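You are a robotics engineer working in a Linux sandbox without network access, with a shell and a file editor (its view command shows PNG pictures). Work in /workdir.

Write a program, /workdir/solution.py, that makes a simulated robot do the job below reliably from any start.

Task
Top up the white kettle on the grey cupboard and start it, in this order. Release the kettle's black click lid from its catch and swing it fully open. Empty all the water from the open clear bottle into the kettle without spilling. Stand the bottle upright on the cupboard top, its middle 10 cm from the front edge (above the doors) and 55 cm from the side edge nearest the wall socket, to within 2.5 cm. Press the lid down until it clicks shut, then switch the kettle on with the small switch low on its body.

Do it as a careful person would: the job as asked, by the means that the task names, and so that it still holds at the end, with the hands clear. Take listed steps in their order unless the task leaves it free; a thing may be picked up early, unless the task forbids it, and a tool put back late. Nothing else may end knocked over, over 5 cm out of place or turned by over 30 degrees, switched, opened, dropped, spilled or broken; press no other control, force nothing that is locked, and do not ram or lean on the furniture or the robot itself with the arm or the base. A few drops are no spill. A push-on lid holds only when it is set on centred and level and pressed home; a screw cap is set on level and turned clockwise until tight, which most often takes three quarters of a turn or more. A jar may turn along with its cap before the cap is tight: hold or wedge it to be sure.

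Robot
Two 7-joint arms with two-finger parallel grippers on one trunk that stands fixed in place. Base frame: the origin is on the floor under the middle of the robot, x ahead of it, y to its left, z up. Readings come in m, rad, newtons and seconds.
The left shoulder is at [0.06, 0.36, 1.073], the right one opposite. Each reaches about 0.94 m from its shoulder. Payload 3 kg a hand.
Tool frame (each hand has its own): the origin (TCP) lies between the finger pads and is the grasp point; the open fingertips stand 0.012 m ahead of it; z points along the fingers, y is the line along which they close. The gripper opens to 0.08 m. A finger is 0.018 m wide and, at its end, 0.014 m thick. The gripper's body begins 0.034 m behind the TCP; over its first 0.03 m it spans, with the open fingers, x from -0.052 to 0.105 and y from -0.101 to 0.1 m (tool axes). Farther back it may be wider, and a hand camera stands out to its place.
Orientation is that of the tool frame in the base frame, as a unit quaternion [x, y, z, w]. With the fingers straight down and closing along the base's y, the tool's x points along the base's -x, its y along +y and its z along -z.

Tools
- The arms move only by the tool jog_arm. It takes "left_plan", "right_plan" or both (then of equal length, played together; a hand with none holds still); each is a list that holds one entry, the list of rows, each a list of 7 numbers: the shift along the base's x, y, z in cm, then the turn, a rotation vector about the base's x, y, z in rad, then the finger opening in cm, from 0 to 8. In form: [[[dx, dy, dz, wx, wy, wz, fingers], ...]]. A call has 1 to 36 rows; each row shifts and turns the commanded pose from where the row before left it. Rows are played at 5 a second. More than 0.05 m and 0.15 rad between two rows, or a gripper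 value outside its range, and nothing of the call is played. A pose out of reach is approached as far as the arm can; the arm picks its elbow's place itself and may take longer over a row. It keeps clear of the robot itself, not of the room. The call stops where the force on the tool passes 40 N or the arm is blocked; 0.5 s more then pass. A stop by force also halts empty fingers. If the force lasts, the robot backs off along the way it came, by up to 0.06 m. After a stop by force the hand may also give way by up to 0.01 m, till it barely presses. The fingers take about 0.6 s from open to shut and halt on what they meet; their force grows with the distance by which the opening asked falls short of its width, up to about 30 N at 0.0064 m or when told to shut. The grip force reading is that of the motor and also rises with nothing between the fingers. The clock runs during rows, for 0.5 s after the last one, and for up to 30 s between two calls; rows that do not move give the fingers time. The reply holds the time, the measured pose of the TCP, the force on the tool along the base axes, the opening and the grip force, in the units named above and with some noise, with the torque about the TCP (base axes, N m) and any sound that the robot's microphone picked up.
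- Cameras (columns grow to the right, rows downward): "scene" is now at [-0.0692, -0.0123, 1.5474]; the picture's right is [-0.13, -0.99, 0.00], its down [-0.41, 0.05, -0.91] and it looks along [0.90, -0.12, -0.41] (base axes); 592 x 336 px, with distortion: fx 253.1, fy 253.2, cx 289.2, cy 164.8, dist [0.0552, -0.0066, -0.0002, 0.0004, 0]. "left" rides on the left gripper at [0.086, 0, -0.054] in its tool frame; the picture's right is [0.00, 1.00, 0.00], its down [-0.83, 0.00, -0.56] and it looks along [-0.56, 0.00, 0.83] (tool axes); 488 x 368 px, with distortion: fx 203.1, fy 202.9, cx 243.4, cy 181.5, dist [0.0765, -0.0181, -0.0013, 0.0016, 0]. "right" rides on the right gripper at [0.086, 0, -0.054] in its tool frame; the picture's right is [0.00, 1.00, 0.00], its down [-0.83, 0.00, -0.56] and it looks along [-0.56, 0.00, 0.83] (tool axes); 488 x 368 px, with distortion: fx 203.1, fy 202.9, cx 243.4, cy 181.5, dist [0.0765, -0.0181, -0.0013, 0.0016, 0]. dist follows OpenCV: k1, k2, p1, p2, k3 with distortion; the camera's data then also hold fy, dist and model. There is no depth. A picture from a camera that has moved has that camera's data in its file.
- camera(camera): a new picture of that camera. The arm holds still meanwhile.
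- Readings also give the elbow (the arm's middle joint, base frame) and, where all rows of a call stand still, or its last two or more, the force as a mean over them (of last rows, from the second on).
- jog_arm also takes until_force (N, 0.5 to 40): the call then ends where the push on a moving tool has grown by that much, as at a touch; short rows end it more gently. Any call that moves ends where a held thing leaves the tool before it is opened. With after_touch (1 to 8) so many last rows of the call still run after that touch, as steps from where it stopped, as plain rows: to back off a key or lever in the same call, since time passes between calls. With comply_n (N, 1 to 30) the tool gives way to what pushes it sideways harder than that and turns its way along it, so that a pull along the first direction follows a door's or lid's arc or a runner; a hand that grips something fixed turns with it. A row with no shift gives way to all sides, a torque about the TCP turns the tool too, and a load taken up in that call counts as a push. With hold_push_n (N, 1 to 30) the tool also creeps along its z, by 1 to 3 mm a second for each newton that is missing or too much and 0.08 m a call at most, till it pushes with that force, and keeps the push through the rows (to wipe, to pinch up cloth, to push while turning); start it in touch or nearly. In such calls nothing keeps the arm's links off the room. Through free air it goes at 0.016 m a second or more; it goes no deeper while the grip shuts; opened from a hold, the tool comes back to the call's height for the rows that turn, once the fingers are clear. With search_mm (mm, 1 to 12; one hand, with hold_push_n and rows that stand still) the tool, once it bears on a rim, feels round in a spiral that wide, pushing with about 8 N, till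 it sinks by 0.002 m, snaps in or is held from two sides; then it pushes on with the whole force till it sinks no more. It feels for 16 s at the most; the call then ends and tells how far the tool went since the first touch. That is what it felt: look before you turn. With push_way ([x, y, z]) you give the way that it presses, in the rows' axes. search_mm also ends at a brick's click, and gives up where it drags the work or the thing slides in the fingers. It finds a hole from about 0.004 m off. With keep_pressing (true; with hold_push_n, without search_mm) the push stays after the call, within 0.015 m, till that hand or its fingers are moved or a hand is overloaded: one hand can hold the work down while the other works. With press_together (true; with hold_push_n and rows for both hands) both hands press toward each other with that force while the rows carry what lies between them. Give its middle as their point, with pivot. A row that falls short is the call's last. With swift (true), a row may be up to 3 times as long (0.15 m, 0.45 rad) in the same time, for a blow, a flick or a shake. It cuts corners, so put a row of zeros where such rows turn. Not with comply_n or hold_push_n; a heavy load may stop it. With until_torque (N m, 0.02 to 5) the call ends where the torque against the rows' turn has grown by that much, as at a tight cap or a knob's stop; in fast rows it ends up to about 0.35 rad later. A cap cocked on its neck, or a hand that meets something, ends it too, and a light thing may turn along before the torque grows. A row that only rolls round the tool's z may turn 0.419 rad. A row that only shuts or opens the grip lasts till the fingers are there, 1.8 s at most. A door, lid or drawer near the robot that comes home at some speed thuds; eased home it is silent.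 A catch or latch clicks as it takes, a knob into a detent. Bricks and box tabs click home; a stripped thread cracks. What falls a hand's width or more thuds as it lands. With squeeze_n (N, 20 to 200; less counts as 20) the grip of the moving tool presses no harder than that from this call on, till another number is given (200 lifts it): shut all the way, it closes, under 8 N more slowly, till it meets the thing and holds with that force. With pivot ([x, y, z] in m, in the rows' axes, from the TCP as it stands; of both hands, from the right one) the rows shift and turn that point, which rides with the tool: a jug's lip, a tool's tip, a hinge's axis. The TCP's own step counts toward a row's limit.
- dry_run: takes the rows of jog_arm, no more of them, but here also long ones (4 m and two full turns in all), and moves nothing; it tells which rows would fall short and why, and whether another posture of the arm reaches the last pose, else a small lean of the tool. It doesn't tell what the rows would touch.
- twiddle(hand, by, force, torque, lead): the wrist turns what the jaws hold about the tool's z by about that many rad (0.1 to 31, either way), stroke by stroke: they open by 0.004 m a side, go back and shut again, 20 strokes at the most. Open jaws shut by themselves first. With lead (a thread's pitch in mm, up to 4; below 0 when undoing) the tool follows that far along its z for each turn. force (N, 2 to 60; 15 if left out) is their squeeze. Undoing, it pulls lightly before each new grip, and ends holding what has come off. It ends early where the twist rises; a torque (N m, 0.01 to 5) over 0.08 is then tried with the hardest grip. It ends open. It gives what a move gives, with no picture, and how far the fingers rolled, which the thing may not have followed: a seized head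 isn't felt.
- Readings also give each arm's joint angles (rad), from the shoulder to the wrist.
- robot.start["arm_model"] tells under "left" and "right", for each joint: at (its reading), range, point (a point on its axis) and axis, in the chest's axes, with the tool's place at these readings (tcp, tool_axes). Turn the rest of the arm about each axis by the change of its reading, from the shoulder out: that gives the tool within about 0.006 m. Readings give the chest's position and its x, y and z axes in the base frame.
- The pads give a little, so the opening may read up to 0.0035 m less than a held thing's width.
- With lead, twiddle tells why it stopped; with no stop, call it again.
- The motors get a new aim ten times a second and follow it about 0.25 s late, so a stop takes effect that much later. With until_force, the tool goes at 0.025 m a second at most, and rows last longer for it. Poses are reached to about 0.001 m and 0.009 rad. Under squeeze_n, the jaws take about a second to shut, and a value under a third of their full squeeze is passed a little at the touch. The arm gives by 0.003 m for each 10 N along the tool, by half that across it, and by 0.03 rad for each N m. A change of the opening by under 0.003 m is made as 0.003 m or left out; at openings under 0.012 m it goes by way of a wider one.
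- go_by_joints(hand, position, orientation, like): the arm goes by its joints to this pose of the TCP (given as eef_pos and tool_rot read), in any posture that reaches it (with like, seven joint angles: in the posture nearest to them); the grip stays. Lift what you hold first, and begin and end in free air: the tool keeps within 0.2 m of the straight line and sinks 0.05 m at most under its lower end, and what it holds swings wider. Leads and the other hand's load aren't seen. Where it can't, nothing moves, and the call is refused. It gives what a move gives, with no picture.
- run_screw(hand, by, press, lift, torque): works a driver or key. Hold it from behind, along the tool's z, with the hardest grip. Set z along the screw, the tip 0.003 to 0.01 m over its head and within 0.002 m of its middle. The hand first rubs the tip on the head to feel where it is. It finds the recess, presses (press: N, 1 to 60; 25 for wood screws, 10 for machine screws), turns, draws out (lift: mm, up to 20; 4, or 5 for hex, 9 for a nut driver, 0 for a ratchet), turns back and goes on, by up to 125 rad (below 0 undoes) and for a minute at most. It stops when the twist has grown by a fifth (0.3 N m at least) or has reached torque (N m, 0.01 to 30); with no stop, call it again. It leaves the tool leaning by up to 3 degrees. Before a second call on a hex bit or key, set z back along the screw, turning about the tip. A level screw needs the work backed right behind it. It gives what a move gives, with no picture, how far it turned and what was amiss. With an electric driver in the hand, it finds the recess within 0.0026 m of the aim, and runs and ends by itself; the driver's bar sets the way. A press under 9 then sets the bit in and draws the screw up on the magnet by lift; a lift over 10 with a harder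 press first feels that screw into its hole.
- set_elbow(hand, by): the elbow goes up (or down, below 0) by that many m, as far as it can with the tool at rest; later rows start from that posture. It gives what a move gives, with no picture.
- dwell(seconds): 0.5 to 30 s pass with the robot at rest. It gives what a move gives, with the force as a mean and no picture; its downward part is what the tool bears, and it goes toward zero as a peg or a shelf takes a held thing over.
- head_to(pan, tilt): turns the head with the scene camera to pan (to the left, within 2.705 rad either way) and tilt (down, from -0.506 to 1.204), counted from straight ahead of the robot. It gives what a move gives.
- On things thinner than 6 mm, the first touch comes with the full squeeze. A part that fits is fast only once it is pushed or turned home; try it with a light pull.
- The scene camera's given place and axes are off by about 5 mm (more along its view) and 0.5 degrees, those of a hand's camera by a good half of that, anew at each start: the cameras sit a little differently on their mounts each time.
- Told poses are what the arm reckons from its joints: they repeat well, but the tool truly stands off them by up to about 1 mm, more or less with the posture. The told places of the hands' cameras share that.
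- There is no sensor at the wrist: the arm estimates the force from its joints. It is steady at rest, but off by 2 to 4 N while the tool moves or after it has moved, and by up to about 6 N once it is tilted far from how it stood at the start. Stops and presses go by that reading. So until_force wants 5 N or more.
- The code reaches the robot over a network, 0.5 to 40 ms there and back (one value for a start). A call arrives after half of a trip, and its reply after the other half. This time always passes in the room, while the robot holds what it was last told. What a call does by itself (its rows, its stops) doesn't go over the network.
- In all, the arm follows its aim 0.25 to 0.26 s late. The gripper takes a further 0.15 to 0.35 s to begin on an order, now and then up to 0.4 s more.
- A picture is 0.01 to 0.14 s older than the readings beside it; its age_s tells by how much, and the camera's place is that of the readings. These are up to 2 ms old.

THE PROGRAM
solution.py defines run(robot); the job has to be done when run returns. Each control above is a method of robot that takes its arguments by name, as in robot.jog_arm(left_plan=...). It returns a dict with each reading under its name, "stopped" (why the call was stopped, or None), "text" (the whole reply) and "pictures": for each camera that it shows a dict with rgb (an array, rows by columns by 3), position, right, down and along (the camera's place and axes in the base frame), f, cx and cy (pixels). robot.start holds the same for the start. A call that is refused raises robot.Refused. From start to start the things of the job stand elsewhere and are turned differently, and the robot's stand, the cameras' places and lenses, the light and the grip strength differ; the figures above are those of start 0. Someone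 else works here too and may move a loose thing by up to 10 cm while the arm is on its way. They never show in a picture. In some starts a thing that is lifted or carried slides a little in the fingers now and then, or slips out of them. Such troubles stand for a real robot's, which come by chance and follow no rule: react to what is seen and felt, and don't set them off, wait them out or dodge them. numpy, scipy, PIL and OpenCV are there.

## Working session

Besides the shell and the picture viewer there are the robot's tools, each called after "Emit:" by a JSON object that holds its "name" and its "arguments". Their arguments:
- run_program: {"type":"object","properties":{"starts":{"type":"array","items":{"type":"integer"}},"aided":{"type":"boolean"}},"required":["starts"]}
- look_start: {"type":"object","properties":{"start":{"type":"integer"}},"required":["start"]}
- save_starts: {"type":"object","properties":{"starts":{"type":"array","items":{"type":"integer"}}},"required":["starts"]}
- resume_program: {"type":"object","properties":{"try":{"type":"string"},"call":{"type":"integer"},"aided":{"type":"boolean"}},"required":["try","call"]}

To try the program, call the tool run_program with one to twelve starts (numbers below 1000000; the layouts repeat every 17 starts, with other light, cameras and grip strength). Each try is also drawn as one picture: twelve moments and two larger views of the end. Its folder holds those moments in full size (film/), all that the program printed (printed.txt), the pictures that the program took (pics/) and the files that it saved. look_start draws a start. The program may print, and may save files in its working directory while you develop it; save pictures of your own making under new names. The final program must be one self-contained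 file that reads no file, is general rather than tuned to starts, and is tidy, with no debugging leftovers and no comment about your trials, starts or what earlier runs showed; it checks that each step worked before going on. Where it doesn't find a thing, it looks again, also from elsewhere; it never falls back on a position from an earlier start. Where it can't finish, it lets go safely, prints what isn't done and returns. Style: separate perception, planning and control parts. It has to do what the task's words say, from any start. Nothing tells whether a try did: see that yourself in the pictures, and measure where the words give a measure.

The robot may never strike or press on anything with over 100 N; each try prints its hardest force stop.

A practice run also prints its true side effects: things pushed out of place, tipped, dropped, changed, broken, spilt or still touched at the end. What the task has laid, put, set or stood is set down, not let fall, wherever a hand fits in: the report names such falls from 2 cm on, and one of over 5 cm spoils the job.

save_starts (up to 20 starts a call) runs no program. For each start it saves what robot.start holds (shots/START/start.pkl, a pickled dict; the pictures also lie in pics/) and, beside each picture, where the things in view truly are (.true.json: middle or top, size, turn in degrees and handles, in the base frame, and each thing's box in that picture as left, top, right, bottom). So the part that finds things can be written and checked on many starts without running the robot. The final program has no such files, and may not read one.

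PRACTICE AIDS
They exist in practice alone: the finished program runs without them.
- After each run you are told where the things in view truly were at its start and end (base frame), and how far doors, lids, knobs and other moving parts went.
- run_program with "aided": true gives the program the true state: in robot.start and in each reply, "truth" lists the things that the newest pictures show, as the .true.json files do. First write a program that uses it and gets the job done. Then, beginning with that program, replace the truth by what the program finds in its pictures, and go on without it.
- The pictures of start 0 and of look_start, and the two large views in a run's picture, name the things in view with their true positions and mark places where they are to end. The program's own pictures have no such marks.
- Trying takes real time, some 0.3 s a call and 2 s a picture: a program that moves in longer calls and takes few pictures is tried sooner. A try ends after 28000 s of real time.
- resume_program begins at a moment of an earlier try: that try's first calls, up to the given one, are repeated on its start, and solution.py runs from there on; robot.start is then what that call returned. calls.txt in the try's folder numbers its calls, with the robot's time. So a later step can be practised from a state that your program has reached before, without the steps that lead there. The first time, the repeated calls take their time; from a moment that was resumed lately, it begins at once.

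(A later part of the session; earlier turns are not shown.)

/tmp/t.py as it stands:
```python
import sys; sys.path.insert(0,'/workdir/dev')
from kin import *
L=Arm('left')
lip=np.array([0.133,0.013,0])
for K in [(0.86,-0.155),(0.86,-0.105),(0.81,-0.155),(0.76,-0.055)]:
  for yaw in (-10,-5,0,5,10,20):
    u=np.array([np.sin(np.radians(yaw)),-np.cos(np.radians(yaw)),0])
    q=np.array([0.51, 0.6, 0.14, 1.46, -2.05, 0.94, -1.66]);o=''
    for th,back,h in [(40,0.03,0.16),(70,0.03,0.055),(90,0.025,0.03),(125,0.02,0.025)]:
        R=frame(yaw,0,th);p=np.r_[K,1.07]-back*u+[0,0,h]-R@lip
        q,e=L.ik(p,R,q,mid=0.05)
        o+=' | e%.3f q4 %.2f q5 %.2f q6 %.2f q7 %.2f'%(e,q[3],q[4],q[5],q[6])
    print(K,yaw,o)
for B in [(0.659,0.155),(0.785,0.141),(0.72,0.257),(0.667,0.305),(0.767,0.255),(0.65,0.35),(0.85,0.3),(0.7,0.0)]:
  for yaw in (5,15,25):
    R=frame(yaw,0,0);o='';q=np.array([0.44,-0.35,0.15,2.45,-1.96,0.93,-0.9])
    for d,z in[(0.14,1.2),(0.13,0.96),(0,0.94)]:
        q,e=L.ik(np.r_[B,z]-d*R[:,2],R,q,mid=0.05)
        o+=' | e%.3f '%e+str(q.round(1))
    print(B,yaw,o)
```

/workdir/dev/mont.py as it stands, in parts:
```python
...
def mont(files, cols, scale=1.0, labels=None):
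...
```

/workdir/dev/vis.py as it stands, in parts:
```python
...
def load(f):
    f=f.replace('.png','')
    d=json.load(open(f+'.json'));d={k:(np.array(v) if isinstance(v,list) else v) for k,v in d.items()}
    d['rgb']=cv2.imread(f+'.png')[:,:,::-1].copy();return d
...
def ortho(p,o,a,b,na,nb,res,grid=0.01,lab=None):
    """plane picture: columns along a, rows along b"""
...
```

```bash
cd /workdir
cat > dev/ctl0.py <<'E'
import pickle
import cv2
import numpy as np
from scipy.spatial.transform import Rotation
np.set_printoptions(precision=4,suppress=True,linewidth=200)
UP = np.array([0.0, 0.0, 1.0])
CAMERA_IN_TOOL = np.array([0.086, 0.0, -0.054])

def pose(position=(0, 0, 0), rotation=np.eye(3)):
    m = np.eye(4); m[:3, :3], m[:3, 3] = rotation, position
    return m
def turn(axis, degrees):
    return Rotation.from_rotvec(np.asarray(axis, float) * np.radians(degrees)).as_matrix()
def apply(m, points):
    return np.asarray(points, float) @ m[:3, :3].T + m[:3, 3]
def about(point, axis, degrees):
    r = turn(axis, degrees)
    return pose(point - r @ point, r)
def shifted(m, by):
    return pose(by) @ m
def backed(m, d):
    return m @ pose((0, 0, -d))
def aim(heading, pitch, roll=0.0):
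    level = np.array([[0.0, 0, 1], [0, -1, 0], [1, 0, 0]])
    return turn(UP, heading) @ turn((0, 1, 0), pitch) @ level @ turn(UP, roll)
def gap(a, b):
    return b[:3, 3] - a[:3, 3], Rotation.from_matrix(b[:3, :3] @ a[:3, :3].T).as_rotvec()

class Hand:
    def __init__(self, robot, side):
        self.robot, self.side = robot, side
        self._read(robot.start)
        self.target, self.opening = self.pose, min(self.width, 0.08)
    def _read(self, reply):
        s = self.side; self.reply = reply
        self.pose = pose(reply[s + "_eef_pos"], Rotation.from_quat(reply[s + "_tool_rot"]).as_matrix())
        self.force = np.array(reply[s + "_force"]); self.width = reply[s + "_width"]
        self.stopped = reply["stopped"]
        self.heard = [x for x in reply["text"].split("\n") if x.startswith("heard")]
    def log(self, tag):
        l, h = self.reply, self.side
        d, w = gap(self.pose, self.target)
        print(tag, 't', l['t'], h[0], l[h+'_eef_pos'], 'e %.1f %.3f' % (np.linalg.norm(d)*1e3, np.linalg.norm(w)), 'F', l[h+'_force'], 'w', l[h+'_width'], l[h+'_grip_force'], 'q', np.round(l[h+'_joint angles'], 1).tolist(), (l['stopped'] or '')[:90], self.heard or '')
    def follow(self, way, step=0.04, swing=0.12, tag='', **options):
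        rows, at = [], self.target
        for to in way:
            d, w = gap(at, to)
            n = max(1, int(np.ceil(max(np.linalg.norm(d) / step, np.linalg.norm(w) / swing) - 1e-6)))
            rows += [np.r_[100 * d / n, w / n, 100 * self.opening].tolist()] * n
            at = to
        for i in range(0, len(rows), 36):
            self._read(self.robot.jog_arm(**{self.side + "_plan": [rows[i:i + 36]]}, **options))
            if self.stopped: break
        self.target = at
        self.log(tag)
        d, w = gap(self.pose, at)
        if self.stopped or "comply_n" in options or np.linalg.norm(d) > 0.004 or np.linalg.norm(w) > 0.03:
            self.target = self.pose
    def move(self, to, **k): self.follow([to], **k)
    def fingers(self, opening, **k):
        self.opening = opening; self.follow([self.target], tag='fingers', **k)
    def by_joints(self, to, like):
        self._read(self.robot.go_by_joints(hand=self.side, position=to[:3, 3].tolist(), orientation=Rotation.from_matrix(to[:3, :3]).as_quat().tolist(), like=list(like)))
        self.target = to; self.log('joints'); self.target = self.pose
    def rest(self, s):
        self._read(self.robot.dwell(seconds=s)); self.log('rest')

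PROFILE = [(0.0, 0.032), (0.13, 0.032), (0.19, 0.014), (0.213, 0.0135)]
def load_points(held):
    hs = np.linspace(0, 0.213, 28); rs = np.interp(hs, *zip(*PROFILE)); a = np.linspace(0, 2*np.pi, 16, endpoint=False)
    b = np.array([[r*np.cos(t), r*np.sin(t), h] for h, r in zip(hs, rs) for t in a])
    box = lambda x, y, z: np.stack(np.meshgrid(np.linspace(*x), np.linspace(*y), np.linspace(*z)), -1).reshape(-1, 3)
    return np.vstack([apply(held, b), box((-0.034, 0.032, 7), (-0.104, 0.104, 21), (-0.13, -0.034, 6)), box((0.064, 0.106, 3), (-0.021, 0.021, 3), (-0.08, -0.034, 3)), box((-.009,.009,2),(-.055,.055,2),(-.034,.012,3))])
def pour_way(kettle, held, tilts, heading=8.0):
    pts = load_points(held); out = []
    mouth = apply(held, (0, 0, 0.213)) + (0, 0.0125, 0)
    toward = turn(UP, heading) @ (0, -1, 0)
    for t in tilts:
        r = aim(heading, 0, t)
        lip = apply(kettle, (0, 0, 0.212)) - toward * np.interp(t, (80, 115), (0.028, 0.018))
        m = pose(lip - r @ mouth, r)
        k = apply(np.linalg.inv(kettle) @ m, pts)
        rad = np.hypot(k[:, 0], k[:, 1]); az = np.abs(np.degrees(np.arctan2(k[:, 1], k[:, 0])))
        out_by = rad - np.interp(az, (0, 40), (0.081, 0.066))
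        need = 0.212 + 0.015 - k[:, 2] - 8 * np.maximum(0, out_by - 0.012)
        out.append(shifted(m, UP * max(0.022, need.max())))
    return out
E
cat > dev/collect.py <<'E'
def run(robot):
    L, R = Hand(robot, 'left'), Hand(robot, 'right')
    rec = []; T = {t['name']: t for t in robot.start['truth']}
    def keep(tag, c, p):
        p = dict(p); p['rgb'] = cv2.imencode('.png', p['rgb'])[1]
        rec.append(dict(tag=tag, cam=c, pic=p, truth=dict(T), left=(L.pose, L.width), right=(R.pose, R.width)))
    for c, p in robot.start['pictures'].items(): keep('start', c, p)
    def look(tag, c):
        r = robot.camera(camera=c); T.update({t['name']: t for t in r['truth']}); keep(tag, c, r['pictures'][c])
        b = T['water bottle']; seen = 'water bottle' in [t['name'] for t in r['truth']]
        print('   LOOK', tag, 'lid', T['kettle lid']['now'], 'K', T['kettle']['centre'], T['kettle']['yaw'], 'B', b['centre'], b['tilt'], 'inhand', apply(np.linalg.inv(L.pose), b['centre']).round(3) if seen else None)
    def kettle():
        l = T['kettle lid']; a = np.array(l['axis']); yaw = np.degrees(np.arctan2(a[1], a[0])) + 90
        return pose(l['pivot'], turn(UP, yaw)) @ pose((0.062, 0, -0.215))
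    def view(at, r): return pose(np.array(at) - r @ CAMERA_IN_TOOL, r)
    HINGE = np.array([-0.062, 0, 0.215]); AX = (0, -1, 0)
    def knob(k, a): return k @ about(HINGE, AX, a) @ pose((0.013, 0, 0.240), aim(-110, 52, 180))
    try:
        robot.head_to(pan=0.0, tilt=0.6)
        k = kettle(); top = apply(k, (0, 0, 0.212))
        R.move(view(top + (-0.22, -0.03, 0.15), aim(8, 70, 180))); look('over', 'right')
        R.move(backed(knob(k, 0), 0.06)); look('pre', 'right')
        R.opening = 0.05; R.move(knob(k, 0), step=0.02); look('at', 'right')
        R.fingers(0, squeeze_n=25)
        R.follow([knob(k, a) for a in np.linspace(0, 80, 21)[1:]], step=0.01, comply_n=4, tag='swing'); look('swung', 'right')
        k = kettle(); h = apply(k, HINGE); ax = k[:3, :3] @ AX
        R.follow([about(h, ax, a) @ R.target for a in np.linspace(0, 6, 7)[1:]], until_force=5, tag='stop')
        R.fingers(0.05); R.opening = 0.05
        R.move(backed(R.target, 0.06), step=0.02); look('opened', 'right')
        R.opening = 0.08
        R.follow([shifted(R.target, (-0.05, 0, 0.02)), view(top + (-0.24, -0.09, 0.15), aim(25, 58, 180))]); look('watch', 'right')
        k = kettle()
        def grasp(at):
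            at = np.array(at); return pose((at[0], at[1], 0.94), aim(np.degrees(np.arctan2(at[1] - 0.36, at[0] - 0.06)) + 29, 0)) @ pose((0, 0, -0.003))
        B = lambda: T['water bottle']['centre']
        L.by_joints(shifted(backed(grasp(B()), 0.15), (0, 0, 0.28)), [0.44, -0.35, 0.15, 2.45, -1.96, 0.93, -0.9]); look('b0', 'left')
        for tries in range(4):
            b0 = np.array(B()); ok = True
            for i, (d, up) in enumerate([(0.16, 0.10), (0.10, 0.02), (0.05, 0.02), (0, 0)]):
                L.move(shifted(backed(grasp(b0), d), (0, 0, up)), step=0.04 if i < 2 else 0.02); look('b%d' % (i + 1), 'left')
                if np.linalg.norm(B() - b0) > 0.003:
                    print('MOVED at', i, b0, B()); ok = False
                    L.move(backed(L.target, max(0, 0.16 - d))); break
            if ok: break
        L.rest(0.5); L.fingers(0); look('gripped', 'left')
        L.move(shifted(L.target, (0, 0, 0.03)), step=0.01); L.rest(0.5); look('lifted', 'left'); look('lifted', 'right')
        held = pose((-0.08, 0, 0.003), aim(0, 0).T)
        tilts = np.arange(25, 125.1, 0.625); way = pour_way(k, held, tilts)
        ready = pose(way[0][:3, 3] + (-0.04, 0.10, -0.03), aim(8, 0))
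        up = L.target.copy(); up[2, 3] = 1.06
        L.follow([up, ready], step=0.025); look('ready', 'right'); look('ready', 'left')
        L.follow([shifted(way[0], (-0.01, 0.06, 0)), way[0]], step=0.02, swing=0.05); look('p25', 'right')
        L.follow(way[2:49:2], step=0.01); look('p55', 'right')
        for i in range(48, 160, 16):
            L.follow(way[i + 1:i + 17], step=0.01); look('p%d' % tilts[i + 16], 'right')
        L.rest(2); look('empty', 'left')
        L.follow(way[::-8][1:] + [shifted(way[0], (-0.01, 0.06, 0)), ready], step=0.03, swing=0.1); look('back', 'right')
        c = T['drinks cupboard top']['top'] if 'drinks cupboard top' in T else top + (0.017, 0.302, 0)
        g = grasp((c[0] - 0.112, c[1] + 0.05))
        L.follow([shifted(g, (0, 0, 0.12)), shifted(g, (0, 0, 0.025))], step=0.03); look('over_goal', 'right'); look('over_goal', 'left'); look('over_goal', 'scene')
        L.move(shifted(g, (0, 0, -0.015)), step=0.003, until_force=6)
        for w in (0.0615, 0.0645, 0.068): L.opening = w; L.follow([L.target] * 2)
        L.fingers(0.08); look('released', 'left')
        L.follow([backed(L.target, 0.06), shifted(backed(L.target, 0.11), (0, 0, 0.03))], step=0.02); look('placed', 'left')
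        print('GOAL ERR', np.array(B())[:2] - (c[0] - 0.112, c[1] + 0.05))
        L.move(shifted(backed(L.target, 0.03), (0, 0.03, 0.2)))
        k = kettle(); a0 = T['kettle lid']['now']
        R.follow([shifted(backed(knob(k, a0), 0.06), (-0.05, 0, 0.02)), backed(knob(k, a0), 0.06)]); look('pre2', 'right')
        R.opening = 0.05; R.move(knob(k, a0), step=0.02); R.fingers(0)
        R.follow([knob(k, a) for a in np.linspace(a0, 8, 19)[1:]], step=0.01, comply_n=4, tag='swing')
        R.move(shifted(R.target, (0, 0, -0.02)), step=0.002, until_force=9, tag='press')
        R.fingers(0.05); R.move(backed(R.target, 0.06), step=0.02); look('shut', 'right')
        k = kettle(); s = k @ pose(turn(UP, 120) @ (0.1185, 0, 0.057), aim(-60, 60, 180))
        R.opening = 0
        out = -(s[:3, 2] * (1, 1, 0)) * 2
        R.follow([shifted(s, out * 0.06 + (0, 0, 0.21)), shifted(s, out * 0.04 + (0, 0, 0.06))]); look('switch', 'right')
        R.move(shifted(s, (0, 0, 0.012)), step=0.02)
        R.move(shifted(s, (0, 0, -0.014)), step=0.002, until_force=6, tag='switch')
        R.follow([shifted(s, (0, 0, 0.015)), shifted(s, out * 0.04 + (0, 0, 0.06))], step=0.02); look('on', 'right')
        R.move(shifted(s, out * 0.12 + (0, 0, 0.2)))
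    finally:
        pickle.dump(rec, open('rec.pkl', 'wb'))
E
cat dev/ctl0.py > /tmp/t.py; cat >> /tmp/t.py <<'E'
k=pose((0.81,-0.152,0.86),turn(UP,90));held = pose((-0.08, 0, 0.003), aim(0, 0).T)
print(aim(10,30,180),apply(held,(0,0,.213)))
ts=np.arange(25,126,5)
for t,m in zip(ts,pour_way(k,held,ts)): print(t,m[:3,3],apply(m,(0.133,0.0125,0.003))-(0.81,-0.152,1.072))
E
python3 /tmp/t.py; cat dev/ctl0.py dev/collect.py > solution.py
```

```text
[[-0.4924 -0.1736  0.8529]
 [-0.0868  0.9848  0.1504]
 [-0.866  -0.     -0.5   ]] [0.133 0.    0.003]
25 [ 0.7937 -0.0578  1.1618] [-0.0039  0.0277  0.205 ]
30 [ 0.7924 -0.0481  1.1684] [-0.0039  0.0277  0.2054]
35 [ 0.7911 -0.039   1.1745] [-0.0039  0.0277  0.2043]
40 [ 0.7899 -0.0305  1.1799] [-0.0039  0.0277  0.2017]
45 [ 0.7888 -0.0228  1.169 ] [-0.0039  0.0277  0.1822]
50 [ 0.7878 -0.0158  1.1602] [-0.0039  0.0277  0.1642]
55 [ 0.787  -0.0097  1.1601] [-0.0039  0.0277  0.1542]
60 [ 0.7862 -0.0044  1.1611] [-0.0039  0.0277  0.1447]
65 [ 0.7856 -0.0001  1.1025] [-0.0039  0.0277  0.0754]
70 [0.7851 0.0033 1.0925] [-0.0039  0.0277  0.0542]
75 [0.7848 0.0057 1.0941] [-0.0039  0.0277  0.0444]
80 [0.7846 0.0072 1.1005] [-0.0039  0.0277  0.0393]
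85 [0.7847 0.0062 1.1068] [-0.0037  0.0263  0.034 ]
90 [0.785  0.0042 1.113 ] [-0.0035  0.0249  0.0285]
95 [0.7854 0.0012 1.119 ] [-0.0033  0.0235  0.023 ]
100 [ 0.786  -0.0028  1.1294] [-0.0031  0.0221  0.022 ]
105 [ 0.7867 -0.0077  1.1405] [-0.0029  0.0207  0.022 ]
110 [ 0.7875 -0.0136  1.1512] [-0.0027  0.0192  0.022 ]
115 [ 0.7885 -0.0205  1.1615] [-0.0025  0.0178  0.022 ]
120 [ 0.7894 -0.0267  1.1713] [-0.0025  0.0178  0.022 ]
125 [ 0.7904 -0.0338  1.1805] [-0.0025  0.0178  0.022 ]
```

Emit:
{"name": "run_program", "arguments": {"starts": [1], "aided": true}}

```text
start 1: the program ran to its end; ended at 125 s after 87 calls; force stops 0; side effects: none; picture: runs/011_start1/film.png
truly, at the start (base frame, m): kettle lid middle [0.861, -0.155, 1.075], turned to -0.0 degrees (shut 0.0, open 82.0); water bottle middle [0.73, 0.073, 0.966], turned -39.0 degrees; kettle middle [0.86, -0.183, 0.974], turned -90.0 degrees; drinks cupboard top top [0.877, 0.15, 0.86], turned -90.0 degrees; kettle switch middle [0.763, -0.207, 0.898], turned to 0.0 degrees (shut 0.0, open 14.0)
truly, at the end (base frame, m): kettle lid middle [0.86, -0.158, 1.075], turned to -0.0 degrees (shut 0.0, open 82.0); water bottle middle [0.761, 0.196, 0.966], turned -19.0 degrees; kettle middle [0.861, -0.186, 0.974], turned -89.0 degrees; drinks cupboard top top [0.877, 0.15, 0.86], turned -90.0 degrees; kettle switch middle [0.766, -0.212, 0.888], turned to 14.0 degrees (shut 0.0, open 14.0); teaspoon middle [0.699, 0.28, 0.867], turned 110.0 degrees; lid middle [0.779, 0.25, 0.866], turned 90.0 degrees; kettle base middle [0.86, -0.152, 0.871], turned -90.0 degrees; cup lid middle [0.859, 0.37, 0.979], turned -90.0 degrees; white paper cup middle [0.859, 0.37,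 0.918], turned -90.0 degrees; kettle cord middle [1.007, -0.241, 0.9]; mug middle [0.96, 0.11, 0.907], turned -110.0 degrees; kettle plug middle [1.072, -0.29, 0.99], turned -90.0 degrees
truly, parts that move: kettle lid turns from 0 (shut) to 82 (open) degrees: -0 at the start, -0 to 82 on the way, -0 at the end; kettle switch turns from 0 (shut) to 14 (open) degrees: 0 at the start, 0 to 14 on the way, 14 at the end
 0.974] -89.0 B [0.761, 0.196, 0.966] 0 inhand [ 0.026  0.003 -0.002]
 t 95.4 l [0.6561, 0.1692, 0.9698] e 1.0 0.002 F [0.8, -2.5, 3.3] w 0.0799 0.0 q [0.5, 0.3, 0.0, 2.3, -2.3, 1.2, -0.4]  
   LOOK placed lid 81.8 K [0.86, -0.184, 0.974] -89.0 B [0.761, 0.196, 0.966] 0 inhand [-0.004  0.004  0.108]
GOAL ERR [-0.004 -0.004]
 t 97.2 l [0.6275, 0.1912, 1.1704] e 0.9 0.003 F [-0.5, -1.5, 2.6] w 0.0799 0.0 q [0.4, -0.2, 0.0, 2.4, -2.2, 0.9, -0.7]  
 t 101.0 r [0.8262, -0.2749, 1.1743] e 2.4 0.007 F [0.5, 0.4, 0.1] w 0.0799 0.2 q [-0.8, 0.6, 1.0, 1.6, 1.0, 0.6, 0.1]  
   LOOK pre2 lid 81.8 K [0.86, -0.184, 0.974] -89.0 B [0.761, 0.196, 0.966] 0 inhand [-0.204  0.034  0.13 ]
 t 102.3 r [0.8608, -0.2283, 1.1543] e 1.7 0.004 F [0.8, 0.3, -1.4] w 0.0548 0.1 q [-0.6, 0.7, 0.9, 1.5, 0.9, 0.5, 0.1]  
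fingers t 104.2 r [0.8607, -0.2291, 1.1513] e 1.6 0.008 F [0.5, 2.8, -3.6] w 0.0231 22.2 q [-0.6, 0.7, 0.9, 1.5, 0.9, 0.5, 0.1]  
swing t 108.4 r [0.859, -0.1441, 1.11] e 1.3 0.045 F [0.1, 3.6, 3.1] w 0.0231 21.8 q [0.3, 0.6, -0.0, 1.3, -0.4, 0.7, 0.9]  
press t 110.9 r [0.8587, -0.1413, 1.1013] e 11.6 0.014 F [0.4, 0.8, -1.2] w 0.0228 26.4 q [0.3, 0.6, -0.1, 1.3, -0.4, 0.7, 0.9] stopped in row 10 (right hand): the force on the tool changed by as much as was asked; the ['heard: click']
fingers t 112.0 r [0.8587, -0.1424, 1.1015] e 1.1 0.000 F [-0.1, 0.6, -0.1] w 0.0498 0.1 q [0.3, 0.6, -0.1, 1.3, -0.4, 0.7, 0.9]  
 t 113.1 r [0.8228, -0.1356, 1.1481] e 1.4 0.002 F [-0.6, 1.0, -2.4] w 0.0498 0.1 q [0.4, 0.5, -0.1, 1.4, -0.4, 0.7, 0.9]  
   LOOK shut lid -0.0 K [0.861, -0.186, 0.974] -89.0 B [0.761, 0.196, 0.966] 0 inhand [-0.204  0.034  0.13 ]
 t 116.2 r [0.7239, -0.2369, 0.9768] e 1.0 0.002 F [0.2, 0.4, -0.2] w 0.0 35.3 q [-0.1, 0.3, 0.3, 2.1, 0.3, 0.3, -0.7]  
   LOOK switch lid -0.0 K [0.861, -0.186, 0.974] -89.0 B [0.761, 0.196, 0.966] 0 inhand [-0.204  0.034  0.13 ]
 t 117.6 r [0.7584, -0.2154, 0.9293] e 0.3 0.002 F [-0.4, 0.4, 0.5] w 0.0 34.6 q [-0.0, 0.5, 0.2, 1.9, 0.3, 0.2, -0.6]  
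switch t 120.7 r [0.7584, -0.2165, 0.9031] e 1.2 0.002 F [-0.5, 1.6, 0.8] w 0.0 35.0 q [-0.0, 0.6, 0.3, 1.9, 0.3, 0.2, -0.7]  ['heard: click']
 t 122.6 r [0.7231, -0.237, 0.9766] e 1.5 0.004 F [0.4, 0.4, -1.6] w 0.0 35.3 q [-0.1, 0.3, 0.3, 2.1, 0.3, 0.3, -0.7]  
   LOOK on lid -0.0 K [0.861, -0.186, 0.974] -89.0 B [0.761, 0.196, 0.966] 0 inhand [-0.204  0.034  0.13 ]
 t 124.9 r [0.656, -0.2784, 1.1166] e 1.2 0.003 F [-1.0, 1.8, -1.6] w 0.0 34.6 q [-0.2, -0.1, 0.3, 2.2, 0.4, 0.6, -0.7]
```

```bash
cd /workdir; d=$(ls -d runs/* | tail -1); ls $d; cat $d/printed.txt | cut -c1-170 | head -75
```

```text
calls.txt
film
film.png
pics
printed.txt
rec.pkl
solution.py
 t 3.5 r [0.7368, -0.1675, 1.2012] e 1.7 0.005 F [0.9, 0.4, -0.9] w 0.0799 0.0 q [0.2, 0.3, 0.2, 1.5, -0.1, 1.0, 0.2]  
   LOOK over lid -0.0 K [0.86, -0.183, 0.974] -90.0 B [0.73, 0.073, 0.966] 0 inhand [-0.255 -0.026  0.385]
 t 5.8 r [0.8247, -0.1271, 1.1465] e 1.2 0.006 F [-1.2, 2.4, -0.4] w 0.0799 0.1 q [0.4, 0.5, -0.0, 1.3, -0.5, 0.8, 1.0]  
   LOOK pre lid -0.0 K [0.86, -0.183, 0.974] -90.0 B [0.73, 0.073, 0.966] 0 inhand [-0.255 -0.026  0.385]
 t 7.7 r [0.8595, -0.1381, 1.1] e 1.0 0.006 F [-2.0, 0.3, -1.8] w 0.0502 0.1 q [0.4, 0.7, -0.1, 1.2, -0.5, 0.8, 1.0]  
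   LOOK at lid -0.0 K [0.86, -0.183, 0.974] -90.0 B [0.73, 0.073, 0.966] 0 inhand [-0.255 -0.026  0.385]
fingers t 9.8 r [0.8596, -0.138, 1.0999] e 1.1 0.005 F [-0.8, 2.2, -0.1] w 0.0228 22.1 q [0.4, 0.7, -0.1, 1.2, -0.5, 0.8, 1.0]  
swing t 14.5 r [0.8602, -0.2248, 1.151] e 2.3 0.008 F [-0.1, 3.0, -8.6] w 0.0228 22.7 q [-0.6, 0.7, 0.9, 1.5, 0.8, 0.5, 0.1]  
   LOOK swung lid 80.5 K [0.86, -0.184, 0.974] -90.0 B [0.73, 0.073, 0.966] 0 inhand [-0.255 -0.026  0.385]
stop t 16.3 r [0.8601, -0.2319, 1.1501] e 1.0 0.009 F [2.1, 5.0, -6.8] w 0.0228 21.8 q [-0.6, 0.8, 1.0, 1.5, 0.9, 0.5, 0.1]  
fingers t 18.3 r [0.8606, -0.2307, 1.1504] e 2.2 0.014 F [2.0, 0.7, -0.4] w 0.0498 0.0 q [-0.6, 0.8, 1.0, 1.5, 0.9, 0.5, 0.1]  
 t 19.4 r [0.8251, -0.2786, 1.1658] e 0.9 0.004 F [1.1, 1.5, -1.1] w 0.0498 0.1 q [-0.8, 0.7, 1.1, 1.6, 1.0, 0.5, 0.0]  
   LOOK opened lid 82.0 K [0.86, -0.184, 0.974] -89.0 B [0.73, 0.073, 0.966] 0 inhand [-0.255 -0.026  0.385]
 t 23.2 r [0.7125, -0.1988, 1.223] e 1.3 0.008 F [0.2, -0.6, -1.7] w 0.0799 0.1 q [-0.7, 0.1, 1.0, 1.8, 0.0, 0.7, -0.2]  
   LOOK watch lid 82.0 K [0.86, -0.184, 0.974] -89.0 B [0.73, 0.073, 0.966] 0 inhand [-0.255 -0.026  0.385]
joints t 26.6 l [0.5775, 0.0573, 1.22] e 0.4 0.006 F [1.6, -2.3, 4.4] w 0.0799 0.2 q [0.5, -0.2, 0.2, 2.3, -2.0, 0.9, -0.9]  
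   LOOK b0 lid 82.0 K [0.86, -0.184, 0.974] -89.0 B [0.73, 0.073, 0.966] 0 inhand [-0.255 -0.001  0.152]
 t 28.2 l [0.5684, 0.0566, 1.0398] e 0.6 0.006 F [-0.3, -0.7, 4.1] w 0.0799 0.2 q [0.6, 0.1, 0.2, 2.4, -2.2, 1.2, -0.5]  
   LOOK b1 lid 82.0 K [0.86, -0.184, 0.974] -89.0 B [0.73, 0.073, 0.966] 0 inhand [-0.074  0.001  0.162]
 t 29.3 l [0.6281, 0.0621, 0.9599] e 0.7 0.006 F [0.1, -1.7, 3.6] w 0.0799 0.1 q [0.5, 0.4, 0.2, 2.2, -2.3, 1.2, -0.4]  
   LOOK b2 lid 82.0 K [0.86, -0.184, 0.974] -89.0 B [0.73, 0.073, 0.966] 0 inhand [0.006 0.    0.102]
 t 30.5 l [0.6777, 0.0676, 0.9596] e 0.6 0.006 F [0.9, -1.7, 3.6] w 0.0799 0.0 q [0.5, 0.5, 0.1, 2.1, -2.4, 1.2, -0.4]  
   LOOK b3 lid 82.0 K [0.86, -0.184, 0.974] -89.0 B [0.73, 0.073, 0.966] 0 inhand [0.007 0.    0.053]
 t 31.6 l [0.7277, 0.0725, 0.94] e 0.7 0.005 F [-0.2, -0.5, 3.4] w 0.0799 0.0 q [0.5, 0.6, 0.1, 1.9, -2.4, 1.1, -0.4]  
   LOOK b4 lid 82.0 K [0.86, -0.184, 0.974] -89.0 B [0.73, 0.073, 0.966] 0 inhand [ 0.026 -0.     0.002]
rest t 32.7 l [0.7276, 0.0727, 0.9398] e 0.6 0.006 F [0.0, -0.3, 3.4] w 0.0799 0.1 q [0.5, 0.6, 0.1, 1.9, -2.4, 1.1, -0.4]  
fingers t 34.9 l [0.7275, 0.0729, 0.9399] e 0.5 0.006 F [-0.2, -0.6, 3.5] w 0.0581 43.7 q [0.5, 0.6, 0.1, 1.9, -2.4, 1.1, -0.4]  
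   LOOK gripped lid 82.0 K [0.86, -0.184, 0.974] -89.0 B [0.73, 0.072, 0.966] 0 inhand [0.026 0.001 0.002]
 t 36.1 l [0.728, 0.073, 0.9689] e 1.5 0.007 F [0.1, -1.5, -1.5] w 0.0581 43.7 q [0.5, 0.5, 0.1, 2.0, -2.4, 1.1, -0.5]  
rest t 37.1 l [0.7279, 0.0729, 0.9692] e 1.2 0.005 F [-0.1, -1.6, -1.5] w 0.0581 44.0 q [0.5, 0.5, 0.1, 2.0, -2.4, 1.1, -0.5]  
   LOOK lifted lid 82.0 K [0.86, -0.184, 0.974] -89.0 B [0.731, 0.072, 0.996] 0 inhand [0.027 0.001 0.003]
   LOOK lifted lid 82.0 K [0.86, -0.184, 0.974] -89.0 B [0.731, 0.072, 0.996] 0 inhand [0.027 0.001 0.003]
 t 39.5 l [0.8048, 0.0414, 1.1305] e 1.5 0.003 F [0.7, -2.7, -0.4] w 0.0581 44.3 q [0.4, 0.5, 0.1, 1.6, -2.2, 0.8, -0.8]  
   LOOK ready lid 82.0 K [0.86, -0.184, 0.974] -89.0 B [0.807, 0.041, 1.157] 0 inhand [0.027 0.001 0.002]
   LOOK ready lid 82.0 K [0.86, -0.184, 0.974] -89.0 B [0.807, 0.041, 1.158] 0 inhand [0.028 0.001 0.002]
 t 42.8 l [0.8441, -0.0582, 1.1616] e 0.6 0.008 F [-1.0, -2.2, -0.9] w 0.0581 44.0 q [0.5, 0.8, 0.1, 1.1, -1.9, 0.8, -1.6]  
   LOOK p25 lid 82.0 K [0.86, -0.184, 0.974] -89.0 B [0.848, -0.069, 1.186] 25 inhand [0.027 0.    0.002]
 t 48.2 l [0.8382, -0.0105, 1.1594] e 1.1 0.009 F [0.4, -1.6, 0.1] w 0.0581 44.1 q [0.5, 0.7, -0.0, 1.3, -2.0, 0.8, -2.0]  
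   LOOK p55 lid 82.0 K [0.86, -0.184, 0.974] -89.0 B [0.844, -0.032, 1.175] 55 inhand [ 0.027 -0.     0.003]
 t 51.9 l [0.836, -0.0006, 1.104] e 0.6 0.011 F [-0.9, -1.8, 0.2] w 0.0581 44.6 q [0.5, 0.7, -0.0, 1.3, -2.1, 0.8, -2.0]  
   LOOK p65 lid 82.0 K [0.86, -0.184, 0.974] -89.0 B [0.842, -0.024, 1.116] 65 inhand [ 0.027 -0.001  0.003]
 t 55.6 l [0.8358, 0.0058, 1.0935] e 1.4 0.005 F [0.7, -1.5, -0.7] w 0.0581 44.5 q [0.6, 0.7, -0.1, 1.4, -2.1, 0.8, -2.2]  
   LOOK p75 lid 82.0 K [0.86, -0.184, 0.974] -89.0 B [0.842, -0.019, 1.101] 75 inhand [ 0.027 -0.001  0.003]
 t 59.4 l [0.8348, 0.0056, 1.1067] e 0.6 0.006 F [-0.9, -1.3, 0.1] w 0.0581 44.0 q [0.6, 0.7, -0.1, 1.4, -2.1, 0.8, -2.3]  
   LOOK p85 lid 81.9 K [0.86, -0.184, 0.974] -89.0 B [0.841, -0.02, 1.109] 85 inhand [0.026 0.    0.002]
 t 63.2 l [0.8359, 0.0003, 1.1184] e 0.6 0.007 F [0.1, -0.8, 1.1] w 0.0581 43.6 q [0.6, 0.7, -0.1, 1.3, -2.0, 0.8, -2.5]  
   LOOK p95 lid 81.9 K [0.86, -0.184, 0.974] -89.0 B [0.842, -0.026, 1.117] 95 inhand [ 0.027 -0.001  0.002]
 t 66.9 l [0.8377, -0.0085, 1.1401] e 0.8 0.003 F [1.2, -0.4, 3.5] w 0.0578 43.4 q [0.6, 0.7, -0.1, 1.3, -2.0, 0.7, -2.8]  
   LOOK p105 lid 81.8 K [0.86, -0.184, 0.974] -89.0 B [0.844, -0.034, 1.134] 105 inhand [ 0.027 -0.001  0.003]
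 t 70.7 l [0.8388, -0.0208, 1.1614] e 0.7 0.005 F [0.0, 0.0, 3.4] w 0.0578 42.2 q [0.6, 0.7, -0.1, 1.2, -1.9, 0.7, -3.0]  
   LOOK p115 lid 81.8 K [0.86, -0.184, 0.974] -89.0 B [0.845, -0.044, 1.151] 115 inhand [ 0.026 -0.001  0.003]
 t 74.4 l [0.8403, -0.0336, 1.18] e 1.4 0.004 F [0.4, -0.8, 3.2] w 0.0578 42.4 q [0.6, 0.7, -0.1, 1.2, -1.9, 0.7, -3.3]  
   LOOK p125 lid 81.8 K [0.86, -0.184, 0.974] -89.0 B [0.846, -0.055, 1.166] 125 inhand [ 0.026 -0.001  0.003]
rest t 77.0 l [0.8402, -0.0348, 1.1798] e 0.9 0.009 F [0.4, -1.0, 3.1] w 0.0578 42.0 q [0.6, 0.7, -0.1, 1.2, -1.9, 0.7, -3.3]  
   LOOK empty lid 81.8 K [0.86, -0.184, 0.974] -89.0 B [0.846, -0.056, 1.165] 125 inhand [ 0.026 -0.001  0.003]
 t 83.4 l [0.8038, 0.042, 1.1319] e 0.9 0.005 F [-0.5, -1.4, 4.1] w 0.0578 41.9 q [0.4, 0.5, 0.1, 1.6, -2.2, 0.8, -0.8]  
   LOOK back lid 81.8 K [0.86, -0.184, 0.974] -89.0 B [0.806, 0.042, 1.158] 0 inhand [0.026 0.    0.002]
 t 85.9 l [0.7626, 0.1995, 0.9635] e 1.6 0.004 F [1.7, -1.8, 5.3] w 0.0578 42.0 q [0.4, 0.5, -0.0, 2.0, -2.4, 1.1, -0.4]  
   LOOK over_goal lid 81.8 K [0.86, -0.184, 0.974] -89.0 B [0.765, 0.199, 0.99] 0 inhand [0.027 0.001 0.002]
   LOOK over_goal lid 81.8 K [0.86, -0.184, 0.974] -89.0 B [0.765, 0.199, 0.99] 0 inhand [0.027 0.001 0.002]
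   LOOK over_goal lid 81.8 K [0.86, -0.184, 0.974] -89.0 B [0.765, 0.199, 0.99] 0 inhand [0.027 0.001 0.002]
 t 88.8 l [0.7626, 0.1996, 0.9402] e 15.2 0.004 F [-0.2, -2.8, 4.9] w 0.0578 41.8 q [0.4, 0.6, -0.0, 2.0, -2.4, 1.1, -0.4] stopped in row 11 (left hand): the force on the
 t 89.7 l [0.7625, 0.1995, 0.9403] e 0.2 0.002 F [-0.4, -2.9, 4.8] w 0.062 2.7 q [0.4, 0.6, -0.0, 2.0, -2.4, 1.1, -0.4]  
 t 91.1 l [0.7625, 0.1995, 0.9403] e 0.2 0.001 F [-0.4, -2.8, 4.6] w 0.0653 0.1 q [0.4, 0.6, -0.0, 2.0, -2.4, 1.1, -0.4]  
 t 92.5 l [0.7625, 0.1995, 0.9403] e 0.2 0.000 F [-0.4, -2.9, 4.7] w 0.0683 0.1 q [0.4, 0.6, -0.0, 2.0, -2.4, 1.1, -0.4]  
fingers t 93.5 l [0.7625, 0.1994, 0.9403] e 0.2 0.002 F [-0.4, -2.8, 4.7] w 0.0799 0.1 q [0.4, 0.6, -0.0, 2.0, -2.4, 1.1, -0.4]  
   LOOK released lid 81.8 K [0.86, -0.184, 0.974] -89.0 B [0.761, 0.196, 0.966] 0 inhand [ 0.026  0.003 -0.002]
 t 95.4 l [0.6561, 0.1692, 0.9698] e 1.0 0.002 F [0.8, -2.5, 3.3] w 0.0799 0.0 q [0.5, 0.3, 0.0, 2.3, -2.3, 1.2, -0.4]  
   LOOK placed lid 81.8 K [0.86, -0.184, 0.974] -89.0 B [0.761, 0.196, 0.966] 0 inhand [-0.004  0.004  0.108]
GOAL ERR [-0.004 -0.004]
 t 97.2 l [0.6275, 0.1912, 1.1704] e 0.9 0.003 F [-0.5, -1.5, 2.6] w 0.0799 0.0 q [0.4, -0.2, 0.0, 2.4, -2.2, 0.9, -0.7]  
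 t 101.0 r [0.8262, -0.2749, 1.1743] e 2.4 0.007 F [0.5, 0.4, 0.1] w 0.0799 0.2 q [-0.8, 0.6, 1.0, 1.6, 1.0, 0.6, 0.1]  
   LOOK pre2 lid 81.8 K [0.86, -0.184, 0.974] -89.0 B [0.761, 0.196, 0.966] 0 inhand [-0.204  0.034  0.13 ]
 t 102.3 r [0.8608, -0.2283, 1.1543] e 1.7 0.004 F [0.8, 0.3, -1.4] w 0.0548 0.1 q [-0.6, 0.7, 0.9, 1.5, 0.9, 0.5, 0.1]  
fingers t 104.2 r [0.8607, -0.2291, 1.1513] e 1.6 0.008 F [0.5, 2.8, -3.6] w 0.0231 22.2 q [-0.6, 0.7, 0.9, 1.5, 0.9, 0.5, 0.1]  
```

```bash
cd /workdir; cat > /tmp/t.py <<'E'
import sys; sys.path.insert(0,'/workdir/dev')
from vis import *; from mont import mont
import pickle
ims=[]
for s in range(17):
    st=pickle.load(open(f'shots/{s}/start.pkl','rb'))
    T={t['name']:t for c in ['scene','left','right'] for t in json.load(open(f'shots/{s}/pics/000_{c}.true.json'))['things']}
    k=T['kettle']['centre'];g=np.array([k[0]-0.095,k[1]+0.383,0.866])
    im=ortho(st['pictures']['left'],g+[0.13,0.15,0],[0,-1,0],[-1,0,0],300,260,0.001,grid=0)
    cv2.circle(im,(150,130),32,(0,0,255),1);ims.append(im)
cv2.imwrite('/tmp/a.png',mont(ims,6,1,list(range(17))))
rec=pickle.load(open('runs/011_start1/rec.pkl','rb'))
rec=[r for r in rec if r['tag']!='start']
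cv2.imwrite('/tmp/b.png',mont([cv2.imdecode(r['pic']['rgb'],1)[:,:488,::-1].copy() for r in rec],6,0.66,[r['tag'] for r in rec]))
E
python3 /tmp/t.py
```

```text
(no output)
```

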